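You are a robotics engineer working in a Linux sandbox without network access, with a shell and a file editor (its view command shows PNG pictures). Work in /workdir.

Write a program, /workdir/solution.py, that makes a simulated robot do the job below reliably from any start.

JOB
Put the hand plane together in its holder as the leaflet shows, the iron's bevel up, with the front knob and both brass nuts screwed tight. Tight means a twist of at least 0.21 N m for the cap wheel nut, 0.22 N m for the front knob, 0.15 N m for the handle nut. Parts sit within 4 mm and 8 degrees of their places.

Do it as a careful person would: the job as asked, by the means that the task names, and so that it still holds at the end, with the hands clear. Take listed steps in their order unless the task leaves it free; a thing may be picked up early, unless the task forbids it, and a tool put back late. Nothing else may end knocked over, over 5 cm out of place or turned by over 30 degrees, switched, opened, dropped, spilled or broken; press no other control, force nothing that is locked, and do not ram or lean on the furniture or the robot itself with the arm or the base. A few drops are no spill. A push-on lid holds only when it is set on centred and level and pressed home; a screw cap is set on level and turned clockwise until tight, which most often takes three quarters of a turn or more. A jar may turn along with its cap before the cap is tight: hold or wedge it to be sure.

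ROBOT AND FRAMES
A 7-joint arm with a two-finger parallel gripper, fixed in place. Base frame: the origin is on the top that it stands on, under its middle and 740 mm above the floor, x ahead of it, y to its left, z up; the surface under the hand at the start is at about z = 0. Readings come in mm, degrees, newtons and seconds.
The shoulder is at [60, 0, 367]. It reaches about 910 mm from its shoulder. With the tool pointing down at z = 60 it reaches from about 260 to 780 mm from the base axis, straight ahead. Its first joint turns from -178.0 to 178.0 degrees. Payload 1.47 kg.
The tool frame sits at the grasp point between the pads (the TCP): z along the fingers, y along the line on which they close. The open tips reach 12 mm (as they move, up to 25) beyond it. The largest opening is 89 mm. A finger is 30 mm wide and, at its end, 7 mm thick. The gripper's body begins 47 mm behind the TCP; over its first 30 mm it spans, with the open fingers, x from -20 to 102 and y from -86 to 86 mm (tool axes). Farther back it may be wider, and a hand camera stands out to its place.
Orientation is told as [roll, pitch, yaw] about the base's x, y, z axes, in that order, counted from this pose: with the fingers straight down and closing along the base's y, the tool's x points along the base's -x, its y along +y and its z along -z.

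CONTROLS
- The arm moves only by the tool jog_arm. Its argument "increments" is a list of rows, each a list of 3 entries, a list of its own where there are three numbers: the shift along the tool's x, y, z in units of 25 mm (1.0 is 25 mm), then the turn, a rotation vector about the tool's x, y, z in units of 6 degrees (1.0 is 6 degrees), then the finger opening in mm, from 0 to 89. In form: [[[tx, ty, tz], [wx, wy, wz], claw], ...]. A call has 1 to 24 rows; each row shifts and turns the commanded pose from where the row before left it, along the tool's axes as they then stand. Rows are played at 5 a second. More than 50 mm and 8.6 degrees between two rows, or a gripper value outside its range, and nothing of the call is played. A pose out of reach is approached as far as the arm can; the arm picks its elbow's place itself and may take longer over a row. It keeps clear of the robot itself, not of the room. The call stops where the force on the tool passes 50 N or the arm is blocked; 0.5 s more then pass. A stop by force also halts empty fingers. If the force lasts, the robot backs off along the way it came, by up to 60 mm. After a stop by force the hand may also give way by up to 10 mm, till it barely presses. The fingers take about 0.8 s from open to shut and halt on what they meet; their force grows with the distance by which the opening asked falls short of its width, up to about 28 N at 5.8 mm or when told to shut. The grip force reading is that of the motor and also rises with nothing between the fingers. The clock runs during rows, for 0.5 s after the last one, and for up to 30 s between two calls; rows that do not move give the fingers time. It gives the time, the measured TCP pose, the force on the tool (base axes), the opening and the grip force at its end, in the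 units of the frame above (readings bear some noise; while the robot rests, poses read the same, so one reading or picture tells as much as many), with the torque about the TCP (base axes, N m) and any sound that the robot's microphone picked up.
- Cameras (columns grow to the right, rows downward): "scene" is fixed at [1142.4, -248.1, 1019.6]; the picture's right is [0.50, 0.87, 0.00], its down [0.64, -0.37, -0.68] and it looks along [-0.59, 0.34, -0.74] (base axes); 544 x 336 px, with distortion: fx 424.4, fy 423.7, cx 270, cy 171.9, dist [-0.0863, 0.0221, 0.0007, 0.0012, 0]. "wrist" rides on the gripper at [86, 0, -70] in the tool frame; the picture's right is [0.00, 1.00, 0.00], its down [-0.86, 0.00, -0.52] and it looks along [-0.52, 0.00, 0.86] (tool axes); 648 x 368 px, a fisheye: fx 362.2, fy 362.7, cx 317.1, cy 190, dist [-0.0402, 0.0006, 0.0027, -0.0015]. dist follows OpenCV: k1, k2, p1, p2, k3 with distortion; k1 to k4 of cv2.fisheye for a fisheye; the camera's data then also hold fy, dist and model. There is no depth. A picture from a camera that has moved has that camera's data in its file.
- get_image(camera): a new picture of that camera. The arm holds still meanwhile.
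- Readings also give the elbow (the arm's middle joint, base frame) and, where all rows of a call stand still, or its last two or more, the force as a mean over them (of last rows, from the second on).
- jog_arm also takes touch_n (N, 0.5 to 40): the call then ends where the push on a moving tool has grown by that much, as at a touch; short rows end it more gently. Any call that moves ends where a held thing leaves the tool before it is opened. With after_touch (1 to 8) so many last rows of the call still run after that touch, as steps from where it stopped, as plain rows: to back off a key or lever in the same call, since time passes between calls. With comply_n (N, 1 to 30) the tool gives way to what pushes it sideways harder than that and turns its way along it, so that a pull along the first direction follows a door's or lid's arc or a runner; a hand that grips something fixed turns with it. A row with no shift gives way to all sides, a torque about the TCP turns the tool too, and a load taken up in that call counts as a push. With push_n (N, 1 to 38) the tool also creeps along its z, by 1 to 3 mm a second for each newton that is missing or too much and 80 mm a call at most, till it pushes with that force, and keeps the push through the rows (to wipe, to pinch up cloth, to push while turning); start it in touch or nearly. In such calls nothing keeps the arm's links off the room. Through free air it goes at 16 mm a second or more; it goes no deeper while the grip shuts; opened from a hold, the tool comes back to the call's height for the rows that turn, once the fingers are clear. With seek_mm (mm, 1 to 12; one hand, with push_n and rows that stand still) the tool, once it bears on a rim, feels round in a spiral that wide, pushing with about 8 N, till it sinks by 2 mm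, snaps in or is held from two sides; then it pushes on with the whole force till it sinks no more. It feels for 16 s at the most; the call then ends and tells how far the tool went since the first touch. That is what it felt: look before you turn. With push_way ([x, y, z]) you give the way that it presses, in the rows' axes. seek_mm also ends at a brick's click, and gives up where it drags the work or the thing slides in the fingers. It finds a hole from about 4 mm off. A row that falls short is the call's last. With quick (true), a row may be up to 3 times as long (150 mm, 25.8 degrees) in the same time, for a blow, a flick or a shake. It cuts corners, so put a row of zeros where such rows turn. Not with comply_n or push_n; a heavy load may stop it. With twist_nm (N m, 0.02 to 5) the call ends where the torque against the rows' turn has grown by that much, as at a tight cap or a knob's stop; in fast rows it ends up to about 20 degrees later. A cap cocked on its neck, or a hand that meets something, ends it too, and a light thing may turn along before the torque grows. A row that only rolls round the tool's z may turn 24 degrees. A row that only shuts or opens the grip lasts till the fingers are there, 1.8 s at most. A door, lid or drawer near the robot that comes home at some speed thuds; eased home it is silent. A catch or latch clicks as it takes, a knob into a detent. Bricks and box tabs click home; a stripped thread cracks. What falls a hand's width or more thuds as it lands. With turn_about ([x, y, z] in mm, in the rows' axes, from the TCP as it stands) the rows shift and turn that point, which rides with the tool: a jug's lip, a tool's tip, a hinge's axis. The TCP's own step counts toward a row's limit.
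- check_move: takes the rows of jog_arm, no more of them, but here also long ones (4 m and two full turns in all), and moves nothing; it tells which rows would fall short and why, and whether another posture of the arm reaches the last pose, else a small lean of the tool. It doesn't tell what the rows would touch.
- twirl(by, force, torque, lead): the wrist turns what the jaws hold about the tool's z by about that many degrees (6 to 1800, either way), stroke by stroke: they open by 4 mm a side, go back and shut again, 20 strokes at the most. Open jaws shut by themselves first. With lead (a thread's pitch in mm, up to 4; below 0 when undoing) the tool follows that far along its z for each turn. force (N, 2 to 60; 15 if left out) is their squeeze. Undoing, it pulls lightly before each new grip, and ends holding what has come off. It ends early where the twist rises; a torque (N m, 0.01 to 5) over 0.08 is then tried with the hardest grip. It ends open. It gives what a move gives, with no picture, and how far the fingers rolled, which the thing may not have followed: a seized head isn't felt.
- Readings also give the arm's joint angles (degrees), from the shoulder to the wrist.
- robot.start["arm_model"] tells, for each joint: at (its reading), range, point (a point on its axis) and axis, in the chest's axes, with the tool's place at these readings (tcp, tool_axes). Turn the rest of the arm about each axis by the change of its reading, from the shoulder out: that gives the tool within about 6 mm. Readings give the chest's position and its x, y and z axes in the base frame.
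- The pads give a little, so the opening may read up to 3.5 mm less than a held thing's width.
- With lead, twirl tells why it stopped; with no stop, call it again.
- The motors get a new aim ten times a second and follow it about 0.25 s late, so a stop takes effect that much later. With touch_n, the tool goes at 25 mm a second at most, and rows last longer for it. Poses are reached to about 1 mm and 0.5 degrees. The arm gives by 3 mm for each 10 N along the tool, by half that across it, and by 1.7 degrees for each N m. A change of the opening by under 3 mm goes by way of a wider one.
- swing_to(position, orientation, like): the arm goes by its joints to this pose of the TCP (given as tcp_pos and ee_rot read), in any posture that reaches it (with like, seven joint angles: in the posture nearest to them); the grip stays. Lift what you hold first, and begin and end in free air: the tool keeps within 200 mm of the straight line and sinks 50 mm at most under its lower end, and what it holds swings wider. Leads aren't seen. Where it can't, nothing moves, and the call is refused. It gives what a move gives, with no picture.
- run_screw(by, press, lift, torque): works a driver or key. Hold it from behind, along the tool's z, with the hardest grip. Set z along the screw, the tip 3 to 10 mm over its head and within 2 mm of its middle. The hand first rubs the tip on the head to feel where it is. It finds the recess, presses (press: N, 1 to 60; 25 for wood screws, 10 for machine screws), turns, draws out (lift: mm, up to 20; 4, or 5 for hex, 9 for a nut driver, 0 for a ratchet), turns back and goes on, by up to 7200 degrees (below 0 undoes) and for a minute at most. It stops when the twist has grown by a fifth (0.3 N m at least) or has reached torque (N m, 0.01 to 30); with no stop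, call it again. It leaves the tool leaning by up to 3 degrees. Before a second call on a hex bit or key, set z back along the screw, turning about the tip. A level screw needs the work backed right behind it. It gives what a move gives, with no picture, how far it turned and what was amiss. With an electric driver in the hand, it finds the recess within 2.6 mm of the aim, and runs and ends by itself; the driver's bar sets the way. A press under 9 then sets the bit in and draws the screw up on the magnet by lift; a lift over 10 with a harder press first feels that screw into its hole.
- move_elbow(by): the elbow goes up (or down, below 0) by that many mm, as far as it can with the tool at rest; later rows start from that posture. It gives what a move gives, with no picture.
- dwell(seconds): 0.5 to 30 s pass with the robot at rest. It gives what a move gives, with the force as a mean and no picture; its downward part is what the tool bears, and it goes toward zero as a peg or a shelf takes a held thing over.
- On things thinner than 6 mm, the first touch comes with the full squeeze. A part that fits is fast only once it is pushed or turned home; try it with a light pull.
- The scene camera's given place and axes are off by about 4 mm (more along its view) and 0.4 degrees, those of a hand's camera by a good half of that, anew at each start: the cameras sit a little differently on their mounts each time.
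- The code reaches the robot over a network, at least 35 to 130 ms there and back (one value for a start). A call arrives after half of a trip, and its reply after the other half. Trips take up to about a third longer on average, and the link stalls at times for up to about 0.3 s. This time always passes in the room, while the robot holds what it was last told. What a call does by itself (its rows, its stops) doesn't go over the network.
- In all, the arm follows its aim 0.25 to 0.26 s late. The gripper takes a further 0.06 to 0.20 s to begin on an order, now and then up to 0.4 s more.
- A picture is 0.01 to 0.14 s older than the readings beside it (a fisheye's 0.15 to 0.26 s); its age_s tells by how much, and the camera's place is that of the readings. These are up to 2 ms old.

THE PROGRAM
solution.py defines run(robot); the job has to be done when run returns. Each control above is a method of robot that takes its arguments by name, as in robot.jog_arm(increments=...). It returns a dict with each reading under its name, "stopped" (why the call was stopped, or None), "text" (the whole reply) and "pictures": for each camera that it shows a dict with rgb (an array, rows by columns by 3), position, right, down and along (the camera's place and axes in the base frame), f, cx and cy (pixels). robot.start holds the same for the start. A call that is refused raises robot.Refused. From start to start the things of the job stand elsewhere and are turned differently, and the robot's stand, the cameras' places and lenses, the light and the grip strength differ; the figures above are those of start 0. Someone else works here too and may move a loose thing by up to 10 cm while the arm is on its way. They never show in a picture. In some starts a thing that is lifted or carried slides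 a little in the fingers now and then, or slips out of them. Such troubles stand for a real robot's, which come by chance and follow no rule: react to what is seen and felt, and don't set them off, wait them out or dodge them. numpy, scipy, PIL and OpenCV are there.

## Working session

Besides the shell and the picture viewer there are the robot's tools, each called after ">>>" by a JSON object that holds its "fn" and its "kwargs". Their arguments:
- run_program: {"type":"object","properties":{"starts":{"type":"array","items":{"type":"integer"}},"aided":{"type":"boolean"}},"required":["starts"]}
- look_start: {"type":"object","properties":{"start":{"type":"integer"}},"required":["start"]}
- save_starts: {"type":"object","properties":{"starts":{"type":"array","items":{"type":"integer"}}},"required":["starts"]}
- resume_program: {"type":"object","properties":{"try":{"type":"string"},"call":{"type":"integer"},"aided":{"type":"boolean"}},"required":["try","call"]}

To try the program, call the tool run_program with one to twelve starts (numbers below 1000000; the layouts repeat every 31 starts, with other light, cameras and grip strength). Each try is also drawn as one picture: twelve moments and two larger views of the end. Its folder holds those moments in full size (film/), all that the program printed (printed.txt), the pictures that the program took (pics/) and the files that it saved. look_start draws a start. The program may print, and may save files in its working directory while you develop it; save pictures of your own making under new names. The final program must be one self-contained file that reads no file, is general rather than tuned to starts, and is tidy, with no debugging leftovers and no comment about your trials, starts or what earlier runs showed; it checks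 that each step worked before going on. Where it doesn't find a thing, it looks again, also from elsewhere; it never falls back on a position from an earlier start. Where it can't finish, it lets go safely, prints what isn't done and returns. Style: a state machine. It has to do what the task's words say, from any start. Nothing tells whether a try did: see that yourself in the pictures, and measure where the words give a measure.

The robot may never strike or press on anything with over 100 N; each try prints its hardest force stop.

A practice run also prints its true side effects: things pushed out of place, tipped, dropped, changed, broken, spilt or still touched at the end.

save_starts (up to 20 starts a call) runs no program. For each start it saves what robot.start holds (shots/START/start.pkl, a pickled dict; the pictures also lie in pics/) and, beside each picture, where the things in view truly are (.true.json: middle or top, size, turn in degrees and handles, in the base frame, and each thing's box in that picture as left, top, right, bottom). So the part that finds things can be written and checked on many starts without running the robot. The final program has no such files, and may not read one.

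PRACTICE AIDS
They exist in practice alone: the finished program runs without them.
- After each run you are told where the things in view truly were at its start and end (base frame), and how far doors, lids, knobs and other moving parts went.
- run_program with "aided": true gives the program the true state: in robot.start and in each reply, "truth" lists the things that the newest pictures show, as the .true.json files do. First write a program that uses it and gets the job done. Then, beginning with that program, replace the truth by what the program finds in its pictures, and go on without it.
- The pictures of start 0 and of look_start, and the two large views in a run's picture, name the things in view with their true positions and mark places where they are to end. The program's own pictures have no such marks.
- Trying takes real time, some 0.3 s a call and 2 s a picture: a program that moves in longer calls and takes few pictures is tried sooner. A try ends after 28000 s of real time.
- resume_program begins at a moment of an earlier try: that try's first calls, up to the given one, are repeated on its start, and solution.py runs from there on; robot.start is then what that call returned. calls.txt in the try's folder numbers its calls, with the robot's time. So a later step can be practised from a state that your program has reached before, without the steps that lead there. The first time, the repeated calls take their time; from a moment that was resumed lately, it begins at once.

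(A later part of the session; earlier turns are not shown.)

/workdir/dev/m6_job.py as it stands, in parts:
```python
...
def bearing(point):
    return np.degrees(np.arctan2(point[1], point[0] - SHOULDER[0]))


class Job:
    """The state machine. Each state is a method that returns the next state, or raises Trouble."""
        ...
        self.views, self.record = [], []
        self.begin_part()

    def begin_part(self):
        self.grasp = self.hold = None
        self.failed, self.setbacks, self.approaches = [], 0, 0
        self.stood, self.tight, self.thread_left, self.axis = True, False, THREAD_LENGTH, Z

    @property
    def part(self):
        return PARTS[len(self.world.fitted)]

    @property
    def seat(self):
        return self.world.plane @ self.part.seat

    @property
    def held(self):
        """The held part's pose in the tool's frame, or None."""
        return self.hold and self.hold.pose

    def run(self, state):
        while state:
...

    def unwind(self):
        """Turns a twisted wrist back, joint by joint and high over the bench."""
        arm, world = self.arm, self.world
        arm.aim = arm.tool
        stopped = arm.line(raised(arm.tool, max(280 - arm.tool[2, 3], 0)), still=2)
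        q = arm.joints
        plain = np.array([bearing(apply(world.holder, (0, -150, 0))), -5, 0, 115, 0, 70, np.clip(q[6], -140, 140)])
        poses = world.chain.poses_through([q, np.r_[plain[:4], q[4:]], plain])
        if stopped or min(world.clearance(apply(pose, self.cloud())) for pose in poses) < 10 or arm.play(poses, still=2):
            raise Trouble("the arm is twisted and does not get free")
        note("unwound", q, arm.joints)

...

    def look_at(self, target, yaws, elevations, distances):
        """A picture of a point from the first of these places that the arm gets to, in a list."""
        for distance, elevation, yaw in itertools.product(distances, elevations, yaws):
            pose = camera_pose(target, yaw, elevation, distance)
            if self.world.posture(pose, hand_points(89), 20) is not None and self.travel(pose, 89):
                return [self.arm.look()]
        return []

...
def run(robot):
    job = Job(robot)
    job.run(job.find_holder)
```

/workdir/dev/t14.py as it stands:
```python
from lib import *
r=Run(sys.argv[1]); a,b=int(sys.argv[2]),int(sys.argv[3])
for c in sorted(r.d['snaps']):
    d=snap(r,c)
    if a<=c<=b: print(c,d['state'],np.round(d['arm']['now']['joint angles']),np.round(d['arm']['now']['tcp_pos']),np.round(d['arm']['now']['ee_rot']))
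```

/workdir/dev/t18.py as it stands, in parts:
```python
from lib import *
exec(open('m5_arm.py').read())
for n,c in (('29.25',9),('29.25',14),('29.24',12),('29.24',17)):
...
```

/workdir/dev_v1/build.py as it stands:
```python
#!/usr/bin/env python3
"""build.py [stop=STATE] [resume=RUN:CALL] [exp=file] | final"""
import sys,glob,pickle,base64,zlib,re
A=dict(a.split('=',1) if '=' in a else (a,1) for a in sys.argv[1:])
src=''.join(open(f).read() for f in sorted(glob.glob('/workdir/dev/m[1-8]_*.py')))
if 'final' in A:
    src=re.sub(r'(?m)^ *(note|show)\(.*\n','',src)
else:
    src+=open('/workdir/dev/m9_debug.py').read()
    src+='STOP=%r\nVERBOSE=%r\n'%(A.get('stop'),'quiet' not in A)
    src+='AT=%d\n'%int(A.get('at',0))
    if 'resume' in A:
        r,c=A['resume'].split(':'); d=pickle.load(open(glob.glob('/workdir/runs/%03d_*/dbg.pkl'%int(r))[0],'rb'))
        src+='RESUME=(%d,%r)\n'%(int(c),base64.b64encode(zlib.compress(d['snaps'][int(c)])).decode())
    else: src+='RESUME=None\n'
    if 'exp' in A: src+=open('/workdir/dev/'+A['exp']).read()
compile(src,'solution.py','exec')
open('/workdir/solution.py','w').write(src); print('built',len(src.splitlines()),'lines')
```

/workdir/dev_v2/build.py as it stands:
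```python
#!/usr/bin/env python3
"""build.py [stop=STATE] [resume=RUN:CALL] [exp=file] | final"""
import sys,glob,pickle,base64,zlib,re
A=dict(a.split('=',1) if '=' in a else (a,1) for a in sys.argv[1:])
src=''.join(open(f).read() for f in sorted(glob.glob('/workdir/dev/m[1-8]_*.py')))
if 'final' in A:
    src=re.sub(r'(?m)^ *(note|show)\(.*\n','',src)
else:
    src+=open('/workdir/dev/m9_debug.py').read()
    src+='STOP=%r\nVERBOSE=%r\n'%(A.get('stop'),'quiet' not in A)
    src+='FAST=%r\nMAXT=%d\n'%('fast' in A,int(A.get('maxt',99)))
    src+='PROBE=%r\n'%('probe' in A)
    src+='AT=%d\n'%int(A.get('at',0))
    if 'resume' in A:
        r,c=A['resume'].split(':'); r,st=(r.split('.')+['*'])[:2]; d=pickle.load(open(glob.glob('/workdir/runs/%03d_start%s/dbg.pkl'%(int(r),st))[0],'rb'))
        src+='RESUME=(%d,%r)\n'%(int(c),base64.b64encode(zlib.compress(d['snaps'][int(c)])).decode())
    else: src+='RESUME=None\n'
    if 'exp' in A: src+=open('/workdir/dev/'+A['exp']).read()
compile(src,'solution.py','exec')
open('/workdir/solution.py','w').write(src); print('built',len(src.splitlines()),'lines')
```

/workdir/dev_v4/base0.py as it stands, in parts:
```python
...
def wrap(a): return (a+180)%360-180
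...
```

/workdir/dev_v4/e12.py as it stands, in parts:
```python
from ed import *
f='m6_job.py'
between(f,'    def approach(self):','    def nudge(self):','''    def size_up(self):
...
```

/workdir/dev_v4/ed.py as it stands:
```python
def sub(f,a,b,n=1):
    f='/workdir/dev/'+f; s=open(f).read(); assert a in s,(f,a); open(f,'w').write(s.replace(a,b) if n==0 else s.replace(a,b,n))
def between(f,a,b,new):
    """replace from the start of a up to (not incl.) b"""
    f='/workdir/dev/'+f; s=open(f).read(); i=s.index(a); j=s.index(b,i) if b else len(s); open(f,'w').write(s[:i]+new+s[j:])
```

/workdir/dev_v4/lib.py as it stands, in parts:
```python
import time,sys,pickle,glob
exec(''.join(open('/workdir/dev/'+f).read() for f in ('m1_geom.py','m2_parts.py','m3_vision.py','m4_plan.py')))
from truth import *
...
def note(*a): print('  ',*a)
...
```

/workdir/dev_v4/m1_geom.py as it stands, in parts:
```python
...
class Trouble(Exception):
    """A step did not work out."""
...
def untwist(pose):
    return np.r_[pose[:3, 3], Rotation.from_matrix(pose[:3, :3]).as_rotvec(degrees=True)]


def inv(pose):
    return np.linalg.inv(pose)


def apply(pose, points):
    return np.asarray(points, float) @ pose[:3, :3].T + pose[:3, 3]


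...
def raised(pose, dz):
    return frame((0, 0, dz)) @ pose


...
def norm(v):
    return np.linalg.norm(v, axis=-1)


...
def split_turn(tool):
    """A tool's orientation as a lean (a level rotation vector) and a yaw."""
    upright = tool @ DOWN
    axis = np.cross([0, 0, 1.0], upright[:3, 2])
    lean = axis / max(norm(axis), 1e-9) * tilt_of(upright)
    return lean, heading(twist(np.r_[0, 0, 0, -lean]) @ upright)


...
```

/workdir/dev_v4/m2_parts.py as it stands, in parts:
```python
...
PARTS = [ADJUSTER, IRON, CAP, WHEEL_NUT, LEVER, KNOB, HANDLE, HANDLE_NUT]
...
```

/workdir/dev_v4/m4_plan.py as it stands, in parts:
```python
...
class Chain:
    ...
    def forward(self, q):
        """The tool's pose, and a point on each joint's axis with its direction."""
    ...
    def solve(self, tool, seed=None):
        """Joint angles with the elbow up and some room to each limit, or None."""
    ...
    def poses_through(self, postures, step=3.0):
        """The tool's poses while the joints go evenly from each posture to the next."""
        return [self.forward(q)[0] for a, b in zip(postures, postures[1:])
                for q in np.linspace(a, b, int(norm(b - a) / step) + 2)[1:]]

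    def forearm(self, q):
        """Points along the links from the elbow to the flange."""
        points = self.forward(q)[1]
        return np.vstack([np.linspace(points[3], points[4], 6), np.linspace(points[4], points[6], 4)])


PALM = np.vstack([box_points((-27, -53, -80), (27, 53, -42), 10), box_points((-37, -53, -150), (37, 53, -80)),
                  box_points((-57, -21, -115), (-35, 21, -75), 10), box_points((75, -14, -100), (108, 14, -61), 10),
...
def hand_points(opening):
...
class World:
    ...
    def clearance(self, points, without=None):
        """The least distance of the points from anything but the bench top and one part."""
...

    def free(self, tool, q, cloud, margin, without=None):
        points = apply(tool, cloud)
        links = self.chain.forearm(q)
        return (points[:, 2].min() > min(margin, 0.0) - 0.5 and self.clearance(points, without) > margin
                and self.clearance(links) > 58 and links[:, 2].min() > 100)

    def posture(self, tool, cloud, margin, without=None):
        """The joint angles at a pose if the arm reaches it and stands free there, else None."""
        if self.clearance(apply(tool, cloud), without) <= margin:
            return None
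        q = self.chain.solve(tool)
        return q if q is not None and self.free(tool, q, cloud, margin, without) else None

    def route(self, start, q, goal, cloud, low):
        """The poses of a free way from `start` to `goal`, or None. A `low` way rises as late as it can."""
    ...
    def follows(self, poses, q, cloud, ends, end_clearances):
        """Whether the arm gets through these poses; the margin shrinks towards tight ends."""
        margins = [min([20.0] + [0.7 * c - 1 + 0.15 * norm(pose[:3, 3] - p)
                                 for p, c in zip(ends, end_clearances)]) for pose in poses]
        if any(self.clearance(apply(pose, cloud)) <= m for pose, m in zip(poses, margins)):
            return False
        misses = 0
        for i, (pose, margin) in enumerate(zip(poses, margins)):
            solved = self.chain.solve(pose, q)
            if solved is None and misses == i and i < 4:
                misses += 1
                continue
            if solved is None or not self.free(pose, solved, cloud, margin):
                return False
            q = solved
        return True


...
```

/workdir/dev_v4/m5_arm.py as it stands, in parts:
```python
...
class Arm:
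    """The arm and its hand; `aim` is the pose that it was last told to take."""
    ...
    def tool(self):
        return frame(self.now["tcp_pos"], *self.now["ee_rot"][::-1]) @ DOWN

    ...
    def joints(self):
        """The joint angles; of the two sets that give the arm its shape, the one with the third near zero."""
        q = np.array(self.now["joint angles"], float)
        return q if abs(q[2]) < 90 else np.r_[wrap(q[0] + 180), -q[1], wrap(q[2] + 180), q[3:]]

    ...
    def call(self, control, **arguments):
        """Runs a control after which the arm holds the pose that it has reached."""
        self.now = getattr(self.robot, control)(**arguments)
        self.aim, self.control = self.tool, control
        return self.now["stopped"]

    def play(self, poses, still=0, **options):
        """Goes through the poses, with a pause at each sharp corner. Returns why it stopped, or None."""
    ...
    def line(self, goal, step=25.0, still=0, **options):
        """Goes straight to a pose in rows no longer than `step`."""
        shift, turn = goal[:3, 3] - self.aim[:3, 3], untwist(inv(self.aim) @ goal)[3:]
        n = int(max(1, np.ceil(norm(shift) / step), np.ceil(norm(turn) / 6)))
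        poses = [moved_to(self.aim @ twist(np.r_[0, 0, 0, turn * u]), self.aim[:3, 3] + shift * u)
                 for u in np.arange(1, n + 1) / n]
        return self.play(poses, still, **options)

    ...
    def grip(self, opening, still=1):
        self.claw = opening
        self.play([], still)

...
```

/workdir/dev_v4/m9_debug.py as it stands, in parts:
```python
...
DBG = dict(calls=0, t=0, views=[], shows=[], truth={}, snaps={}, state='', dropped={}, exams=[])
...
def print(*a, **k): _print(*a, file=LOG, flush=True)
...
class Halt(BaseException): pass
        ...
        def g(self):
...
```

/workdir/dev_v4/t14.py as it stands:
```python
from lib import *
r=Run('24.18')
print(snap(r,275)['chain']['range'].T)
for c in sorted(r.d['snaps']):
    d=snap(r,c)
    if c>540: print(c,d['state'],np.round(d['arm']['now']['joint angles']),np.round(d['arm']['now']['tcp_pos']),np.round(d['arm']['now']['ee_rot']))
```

```bash
cd /workdir/dev; python3 - <<'E'
from ed import *
between('m4_plan.py','    def free(self, tool','    def posture(','''    def free(self, tool, q, cloud, margin, without=None, link_margin=LINK_RADIUS):
        points = apply(tool, cloud)
        links = self.chain.forearm(q)
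        return (points[:, 2].min() > min(margin, 0.0) - 0.5 and self.clearance(points, without) > margin
                and self.clearance(links) > link_margin and links[:, 2].min() > 100)

''')
sub('m4_plan.py','''        misses = 0
        for i, (pose''','''        misses, link_margin = 0, min(self.clearance(self.chain.forearm(q)) - 3, LINK_RADIUS)
        for i, (pose''')
sub('m4_plan.py','not self.free(pose, solved, cloud, margin):','not self.free(pose, solved, cloud, margin, link_margin=link_margin):')
sub('m4_plan.py','PALM = np.vstack','LINK_RADIUS = 58\nPALM = np.vstack')
sub('m5_arm.py','''    @property
    def width(self):''','''    @property
    def flipped(self):
        """Whether the shoulder has turned over, which leaves its joints little room."""
        return abs(self.now["joint angles"][2]) >= 90

    @property
    def width(self):''')
sub('m5_arm.py','''        return q if abs(q[2]) < 90 else np.r_[wrap(q[0] + 180), -q[1], wrap(q[2] + 180), q[3:]]''','''        return np.r_[wrap(q[0] + 180), -q[1], wrap(q[2] + 180), q[3:]] if self.flipped else q''')
between('m6_job.py','    def unwind(self):','    def look_at(','''    def plain_posture(self):
        """Joint angles with the hand high over the bench and each joint far from its limits."""
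        way = bearing(apply(self.world.holder or_, (0, -150, 0)))
        return np.array([way, -8, 0, 118, 0, 70, np.clip(self.arm.joints[6], -140, 140)])

    def unwind(self):
        """Takes the arm joint by joint to the plain posture."""
        arm, world = self.arm, self.world
        arm.aim = arm.tool
        stopped = arm.line(raised(arm.tool, max(280 - arm.tool[2, 3], 0)), still=2)
        q, plain = arm.joints, self.plain_posture()
        poses = world.chain.poses_through([q, np.r_[plain[:4], q[4:]], plain])
        if stopped or min(world.clearance(apply(pose, self.cloud())) for pose in poses) < 10 or arm.play(poses, still=2):
            raise Trouble("the arm is twisted and does not get free")
        note("unwound", q, arm.now["joint angles"])
        if np.abs(arm.now["joint angles"] - plain).max() > 40:
            arm.call("swing_to", position=arm.now["tcp_pos"], orientation=arm.now["ee_rot"], like=plain.tolist())
            note("swung", arm.now["joint angles"], arm.now["stopped"])

    def travel(self, goal, opening=None):
        """Goes to a pose by a free way. Returns False if there is none."""
        arm, world, holding = self.arm, self.world, self.hold is not None
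        cloud = self.cloud() if opening is None else np.vstack([self.cloud(), hand_points(opening)])
        if arm.control in (None, "jog_arm") and world.clearance(apply(arm.tool, self.cloud())) > 10:
            if abs(arm.joints[4]) > 100 or arm.flipped and not holding:
                self.unwind()
            elif abs(np.prod(np.sin(np.radians(arm.joints[1:3])))) > 0.2:
                arm.call("move_elbow", by=200)
        way = world.route(arm.tool, arm.joints, goal, cloud, holding)
        if way is None and world.route(arm.tool, arm.joints, world.chain.forward(self.plain_posture())[0], cloud, False) is None:
            self.unwind()
            way = world.route(arm.tool, arm.joints, goal, cloud, holding)
        if way is None:
            return False
        arm.aim, arm.claw = arm.tool, arm.claw if opening is None else opening
        if arm.play(way[1::2] or way, still=2):
            raise Trouble(f"the arm was stopped on its way ({arm.now['stopped']})")
        if norm(untwist(inv(goal) @ arm.tool)) > 8:
            raise Trouble("the arm did not get where it was sent")
        return True

''')
sub('m6_job.py','        way = bearing(apply(self.world.holder or_, (0, -150, 0)))\n','        holder = self.world.holder\n        way = 10 if holder is None else bearing(apply(holder, (0, -150, 0)))\n')
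E
sed -n '/def choose_grasp/,/def size_up/p' m6_job.py >/dev/null; ./build.py resume=29.21:140 fast maxt=3 stop='insert'
```

```text
built 2020 lines
```

>>> {"fn": "resume_program", "kwargs": {"try": "029_start21", "call": 140, "aided": true}}

```text
start 21: the program ran to its end; ended at 338 s after 46 calls; force stops 0; side effects: lp iron is still touched; picture: runs/030_start21/film.png
truly, at the start (base frame, mm): depth adjuster middle [506.0, 255.0, 10.0], turned -166.0 degrees; plane iron middle [234.0, 207.0, 16.0], turned -3.0 degrees; lever cap middle [148.0, 501.0, 10.0], turned 30.0 degrees; mouth lever middle [186.0, 375.0, 10.0], turned -52.0 degrees; plane handle middle [630.0, 380.0, 50.0], turned -79.0 degrees; cap wheel nut middle [360.0, 221.0, 14.0], turned 21.0 degrees; front knob middle [613.0, 260.0, 27.0], turned -168.0 degrees; handle nut middle [646.0, 188.0, 8.0], turned -25.0 degrees; plane body middle [400.0, 400.0, 67.0], turned 0.0 degrees
truly, at the end (base frame, mm): depth adjuster middle [430.0, 400.0, 22.0], turned 0.0 degrees; plane iron middle [386.0, 401.0, 69.0], turned -1.0 degrees; lever cap middle [148.0, 501.0, 10.0], turned 30.0 degrees; mouth lever middle [186.0, 375.0, 10.0], turned -52.0 degrees; plane handle middle [630.0, 380.0, 50.0], turned -79.0 degrees; cap wheel nut middle [360.0, 221.0, 14.0], turned 21.0 degrees; front knob middle [613.0, 260.0, 27.0], turned -168.0 degrees; handle nut middle [646.0, 188.0, 8.0], turned -25.0 degrees; plane body middle [400.0, 400.0, 67.0], turned 0.0 degrees; leaflet middle [484.0, 595.0, 133.0], turned -5.0 degrees; iron rest middle [235.0, 207.0, 7.0], turned -2.0 degrees
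TROUBLE pick plane iron the hand was stopped in lifting (stopped in ro ; END calls 186 t 337.7 pictures 13 cpu 5 ; FITTED 1 troubles 1
```

```bash
cd /workdir/dev; grep -v 'hypothesis\|stock' ../runs/030_start21/log.txt | cut -c1-170 | head -40; python3 t14.py 30.21 0 999; python3 t14.py 29.21 85 112; sed -n '/^\[85 /,/^\[112 /p' ../runs/029_start21/log.txt | cut -c1-150
```

```text
[140 t=0 v3] approach plane iron
   unwound [111.1 -39.6 -88.2 118.8 -36.6  68.2 -81. ] [100.8, -16.1, -58.4, 117.2, -14.1, 72.1, -69.2]
   swung [36.6, -8.0, -0.3, 117.8, 0.1, 70.0, -80.8] None
   grasp True w 51 lean 0.00 cost 0.00 stood True
      truth plane iron [521.0, 87.0, 3.0] 30.0 0 [0.0, 5.0]
   located [520.71  87.06] 29.98 1.00
[149 t=270 v4] pick plane iron
   located [520.61  86.81] 30.01 0.81
   gripped 51.30 21.40 [0.6, 0.6, 1.8] [ 0.52  0.05 -0.9   0.1  -0.1   0.11]
      truth plane iron [520.0, 87.0, 3.0] 30.0 0 [0.0, 5.0]
    #157 stopped stopped in row 10: the held thing left the tool; the commanded pose is now the measured one
   TROUBLE pick plane iron the hand was stopped in lifting (stopped in row 10: the held thing left the tool; the commanded pose is now the measured one)
plane iron: the hand was stopped in lifting (stopped in row 10: the held thing left the tool; the commanded pose is now the measured one)
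[157 t=282 v6] recover plane iron
[159 t=284 v6] search plane iron
      truth plane iron [521.0, 87.0, 3.0] 32.0 0 [0.0, 5.0]
   examine [521.1   85.72  10.  ]
   exam 0
   found 0.93 7 8 9
[169 t=306 v10] resume plane iron
[169 t=306 v10] approach plane iron
   grasp True w 51 lean 0.00 cost 0.00 stood True
   located [521.3   87.18] 32.00 0.98
[172 t=312 v11] pick plane iron
   located [521.38  87.55] 31.89 0.81
   gripped 51.30 21.90 [0.4, -0.9, 2.4] [-0.26 -0.64 -0.9  -0.1  -0.1  -0.21]
      truth plane iron [521.0, 87.0, 3.0] 31.0 0 [0.0, 5.0]
   lifted 51.30 [0.1, -0.6, -2.0]
[183 t=326 v13] carry plane iron
[186 t=338 v13] insert plane iron
END calls 186 t 337.7 pictures 13 cpu 5
FITTED 1 troubles 1
140 approach [ 125.  -47. -112.  124.  -52.   51.  -74.] [511. 103. 130.] [  0.   6. -60.]
149 pick [ 32.  28. -20. 118.  16.  37. 151.] [560. 112. 123.] [ 0.  0. 30.]
157 recover [ 30.  36. -17. 117.  20.  30. 149.] [561. 111.  66.] [-0.  0. 30.]
159 search [ 30.  36. -17. 117.  20.  30. 149.] [562. 111.  66.] [-0.  0. 30.]
169 approach [  8.  21.  -3. 112.   2.  49.  34.] [588.  48. 200.] [  0.  -1. 150.]
172 pick [ 32.  28. -20. 118.  16.  36. 150.] [562. 112. 122.] [-0. -0. 32.]
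183 carry [ 30.  36. -17. 117.  20.  30. 146.] [563. 112.  66.] [ 0. -0. 32.]
186 insert [ 18.  37.  32. 115. -51.  35. -93.] [430. 400. 101.] [  0. -12.  -0.]
85 approach [ 99. -26. -64. 169. -45.  26.  -9.] [236. 217. 142.] [  0.   6. -93.]
89 pick [ 151.  -29. -115.  138.  -24.   53. -124.] [312. 217. 125.] [-7. 20. -3.]
97 put_down [ 152.  -35. -120.  144.  -36.   45. -115.] [278. 205.  76.] [-7. 20. -3.]
104 size_up [ 158.  -52. -135.  100.  -43.   67. -135.] [542. 123.  75.] [-10.  15.  -2.]
112 approach [ 124.  -47. -109.  130.  -58.   46.  -34.] [490. 134. 130.] [  0.   6. -92.]
[85 t=148 v27] approach plane iron
   grasp False w 51 lean 21.14 cost 8.31 stood True
   stock plane iron 0.99 cap wheel nut 0.92 mouth lever 0.91 plane iron 0.81- mouth lever 0.57-
   located [234.28 207.04] -2.47 0.99
[89 t=156 v28] pick plane iron
   located [234.22 207.24] -2.42 0.90
   gripped 51.20 21.70 [-1.1, -0.6, 0.5] [-0.01 -0.01 -0.09 -0.06  0.12  0.16]
      truth plane iron [234.0, 205.0, 16.0] -1.0 0 [14.0, 19.0]
   lifted 51.20 [-0.5, -1.0, -2.0]
[97 t=167 v30] put_down plane iron
      truth-held [-0.8 -1.8  0.4] yaw 2 tilt 0/0
   hold 0.00 0.00 match 0.90 width 51.20 gap 40.27
    #101 stopped stopped in row 5: the held thing left the tool; the commanded pose is now the measured one
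   put down [ 2.43  0.33 -4.74 -0.07  0.18 -0.13] tilt 5.64 low 10.58
[104 t=178 v31] size_up plane iron
      truth plane iron [490.0, 110.0, 3.0] 0.0 0 [0.0, 5.0]
   stock cap wheel nut 0.94 handle nut 0.92 plane iron 0.91 plane iron 0.89- plane iron 0.73- plane iron 0.72- mouth lever 0.56- mouth lever 0.53-
[112 t=196 v33] approach plane iron
```

```bash
cd /workdir/dev; python3 - <<'E'
from ed import *
between('m6_job.py','''            fitting = sorted(part.grasps''','''            yield from (grasp for grasp in fitting''','''            fitting = sorted(part.grasps, key=lambda g: (
                not part.round and world.chain.solve(self.seat @ g.tool) is None,
                g.cost + abs(wrap(split_turn(pose @ g.tool)[1] - yaw)) / 400))
''')
E
grep 'size_up handle nut' ../runs/029_start22/log.txt; cat > x4.py <<'E'
def EXPERIMENT(job):
    job.axis = -Z
    job.run(job.search)
E
./build.py resume=29.22:$(grep 'size_up handle nut' ../runs/029_start22/log.txt | head -1 | cut -d' ' -f1 | tr -d '[') exp=x4.py maxt=8
```

```text
[434 t=970 v97] size_up handle nut
built 2025 lines
```

>>> {"fn": "resume_program", "kwargs": {"try": "029_start22", "call": 434, "aided": true}}

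```text
start 22: the program ran to its end; ended at 1556 s after 230 calls; force stops 0; side effects: none; picture: runs/031_start22/film.png
truly, at the start (base frame, mm): depth adjuster middle [85.0, 523.0, 10.0], turned 74.0 degrees; plane iron middle [194.0, 115.0, 16.0], turned 30.0 degrees; lever cap middle [114.0, 364.0, 10.0], turned 15.0 degrees; mouth lever middle [710.0, 134.0, 10.0], turned -41.0 degrees; plane handle middle [646.0, 380.0, 50.0], turned -21.0 degrees; cap wheel nut middle [275.0, 232.0, 14.0], turned 75.0 degrees; front knob middle [461.0, 202.0, 27.0], turned -116.0 degrees; handle nut middle [678.0, 290.0, 8.0], turned -26.0 degrees; plane body middle [400.0, 350.0, 67.0], turned 0.0 degrees; iron rest middle [195.0, 116.0, 7.0], turned 30.0 degrees; leaflet middle [438.0, 555.0, 133.0], turned 1.0 degrees
truly, at the end (base frame, mm): depth adjuster middle [429.0, 350.0, 22.0], turned 0.0 degrees; plane iron middle [385.0, 350.0, 25.0], turned 0.0 degrees; lever cap middle [379.0, 350.0, 37.0], turned 0.0 degrees; mouth lever middle [283.0, 350.0, 28.0], turned 0.0 degrees; plane handle middle [506.0, 350.0, 68.0], turned 0.0 degrees; cap wheel nut middle [368.0, 349.0, 53.0], turned -15.0 degrees; front knob middle [295.0, 349.0, 47.0], turned 158.0 degrees; handle nut middle [506.0, 350.0, 125.0], turned 35.0 degrees; plane body middle [400.0, 349.0, 67.0], turned 0.0 degrees; iron rest middle [195.0, 116.0, 7.0], turned 30.0 degrees; leaflet middle [438.0, 555.0, 133.0], turned 1.0 degrees
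TROUBLE insert handle nut it is upside down ; END calls 664 t 1556.1 pictures 49 cpu 42 ; FITTED 8 troubles 1
```

```bash
cd /workdir/dev; grep -v 'hypothesis\|stock\|exam \|\] resume' ../runs/031_start22/log.txt | cut -c1-140 | grep -v 'located\|lifted\|\] pick\|examine' | head -80
```

```text
[434 t=0 v3] search handle nut
      truth handle nut [678.0, 290.0, 8.0] -26.0 0 [0.0, 15.0]
   found 0.92 4 5 6
[447 t=995 v7] approach handle nut
   grasp False w 20.30 lean 40.00 cost 29.16 stood False
   gripped 20.70 24.00 [0.5, -0.7, 0.4] [-0.16 -0.61  0.18  0.26 -0.1  -0.05]
[457 t=1017 v9] put_down handle nut
      truth-held [-0.2  0.3 -0. ] yaw -26 tilt 0/180
   hold 0.00 0.00 match 1.00 width 20.70 gap -57.75
   unwound [  65.1   61.   -75.7   73.1 -114.3  -46.8  -12.1] [38.0, -8.6, -6.9, 118.5, -1.3, 69.9, -11.1]
    #468 stopped stopped in row 6: the force on the tool changed by
   put down [-0.71  0.02  0.74 -0.07  0.1   0.21] tilt 79.64 low 5.78
[472 t=1071 v10] search handle nut
      truth handle nut [525.0, 190.0, 11.0] -146.0 90 [-4.0, 25.0]
   found 0.88 11 12 13
[484 t=1103 v14] approach handle nut
   grasp False w 20.30 lean 30.00 cost 6.53 stood False
   gripped 20.90 24.20 [-0.2, 0.5, 0.2] [0.15 0.79 0.04 0.06 0.1  0.27]
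      truth handle nut [526.0, 191.0, 10.0] -144.0 90 [-4.0, 25.0]
[496 t=1124 v16] put_down handle nut
      truth-held [ 0.1  0.1 -0.5] yaw 178 tilt 90/89
   hold 0.00 0.00 match 1.03 width 20.90 gap -63.60
    #500 stopped stopped in row 5: the force on the tool changed by
   put down [-0.66 -0.81  0.67  0.15 -0.27 -0.09] tilt 0.27 low 8.01
[504 t=1137 v17] search handle nut
      truth handle nut [490.0, 190.0, 8.0] 173.0 180 [0.0, 15.0]
   found 0.94 18 19 20
[516 t=1169 v21] approach handle nut
   grasp True w 21 lean 0.00 cost 0.00 stood True
   gripped 21.00 23.70 [-0.2, -0.3, -0.7] [-0.05 -1.05 -0.45  0.4  -0.2  -0.26]
      truth handle nut [490.0, 191.0, 8.0] 172.0 180 [0.0, 15.0]
[532 t=1188 v24] carry handle nut
[533 t=1192 v24] insert handle nut
      truth-held [-0.6 -0.8  0.4] yaw 152 tilt 179/0
   hold 0.00 0.00 match 0.96 width 21.00 gap 22.41
   rim 8.50 [-0.37 -0.15  4.91] [0.3, 1.4, -1.0]
      truth-held [ 0.3 -0.9 -0.1] yaw 152 tilt 179/0
   hold 0.00 0.00 match 1.11 width 21.00 gap 4.91
      truth-held [ 0.3 -0.8 -0.2] yaw 152 tilt 180/0
   hold 0.00 0.00 match 1.08 width 21.00 gap 1.01
      truth-held [ 0.3 -0.8 -0.2] yaw 152 tilt 180/0
   TROUBLE insert handle nut it is upside down
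handle nut: it is upside down
[544 t=1202 v28] recover handle nut
[546 t=1206 v28] put_down handle nut
      truth-held [ 0.2 -0.7 -0.1] yaw 152 tilt 179/180
   hold 0.00 0.00 match 1.02 width 21.00 gap 59.31
    #552 stopped stopped in row 5: the force on the tool changed by
   put down [-0.89  1.2   0.19 -0.29 -0.2   0.05] tilt 120.00 low 2.62
[556 t=1231 v29] search handle nut
      truth handle nut [497.0, 185.0, 11.0] -135.0 90 [0.0, 21.0]
   found 0.90 30 31 32
[569 t=1264 v33] approach handle nut
   grasp False w 20.30 lean 50.00 cost 6.08 stood False
   gripped 20.70 24.30 [-1.0, 0.1, 0.5] [-0.19 -0.13  0.99 -0.26  0.2  -0.2 ]
      truth handle nut [497.0, 185.0, 10.0] 44.0 90 [0.0, 21.0]
[584 t=1285 v35] put_down handle nut
      truth-held [-0.2 -0.3  0.2] yaw 156 tilt 90/88
   hold 0.00 0.00 match 1.04 width 20.70 gap -62.44
    #589 stopped stopped in row 5: the force on the tool changed by
   put down [ 0.03  0.62  0.95 -0.08 -0.06 -0.11] tilt 0.06 low 6.80
[593 t=1300 v36] search handle nut
      truth handle nut [490.0, 190.0, 8.0] 136.0 0 [0.0, 15.0]
   found 0.93 37 38 39
[605 t=1327 v40] approach handle nut
   grasp True w 21 lean 0.00 cost 0.00 stood True
   gripped 20.60 23.90 [0.4, 0.0, -0.5] [-0.71 -0.62  0.25 -0.3  -0.1  -0.19]
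[621 t=1346 v43] carry handle nut
[622 t=1350 v43] insert handle nut
      truth-held [ 0.  -0.1  0.8] yaw -132 tilt 0/0
   hold 0.00 0.00 match 0.98 width 20.60 gap 20.00
   rim 8.50 [-0.77 -0.67  5.5 ] [1.0, -1.8, 2.2]
      truth-held [-0.3 -0.5  0.3] yaw -132 tilt 0/0
   hold 0.00 0.00 match 1.12 width 20.60 gap 5.50
    #632 stopped stopped in row 6: the force on the tool changed by
      truth-held [-0.3 -0.5  0.3] yaw -132 tilt 0/0
   hold 0.00 0.00 match 1.12 width 20.60 gap 5.50
[633 t=1360 v46] tighten handle nut
    #634 twirl {'by': 200, 'force': 15, 'torque': 0.18, 'lead': 1.0} t: 1376.5 | tcp_pos: [504.9, 349.0, 151.7] | ee_rot: [-0.4, -0.1, 70.0]
    #638 twirl {'by': 1800, 'force': 15, 'torque': 0.18, 'lead': 1.0} t: 1448.1 | tcp_pos: [505.2, 348.9, 149.9] | ee_rot: [0.5, 0.0, 29.3] 
```

```bash
cd /workdir/dev
cat > x5.py <<'E'
_tighten = Job.tighten
def tighten(self):
    key = 'letgo' + self.part.name
    if key not in DBG and (int(abs(self.world.holder[0, 3]) * 100) + PARTS.index(self.part)) % 3 == 0:
        DBG[key] = 1; print('   LETGO')
        self.arm.grip(self.grasp.width + 14, 2); self.arm.line(raised(self.arm.tool, 40), 10); self.hold = None
        raise Trouble('test drop')
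    return _tighten(self)
Job.tighten = tighten
E
./build.py exp=x5.py maxt=8
```

```text
built 2031 lines
```

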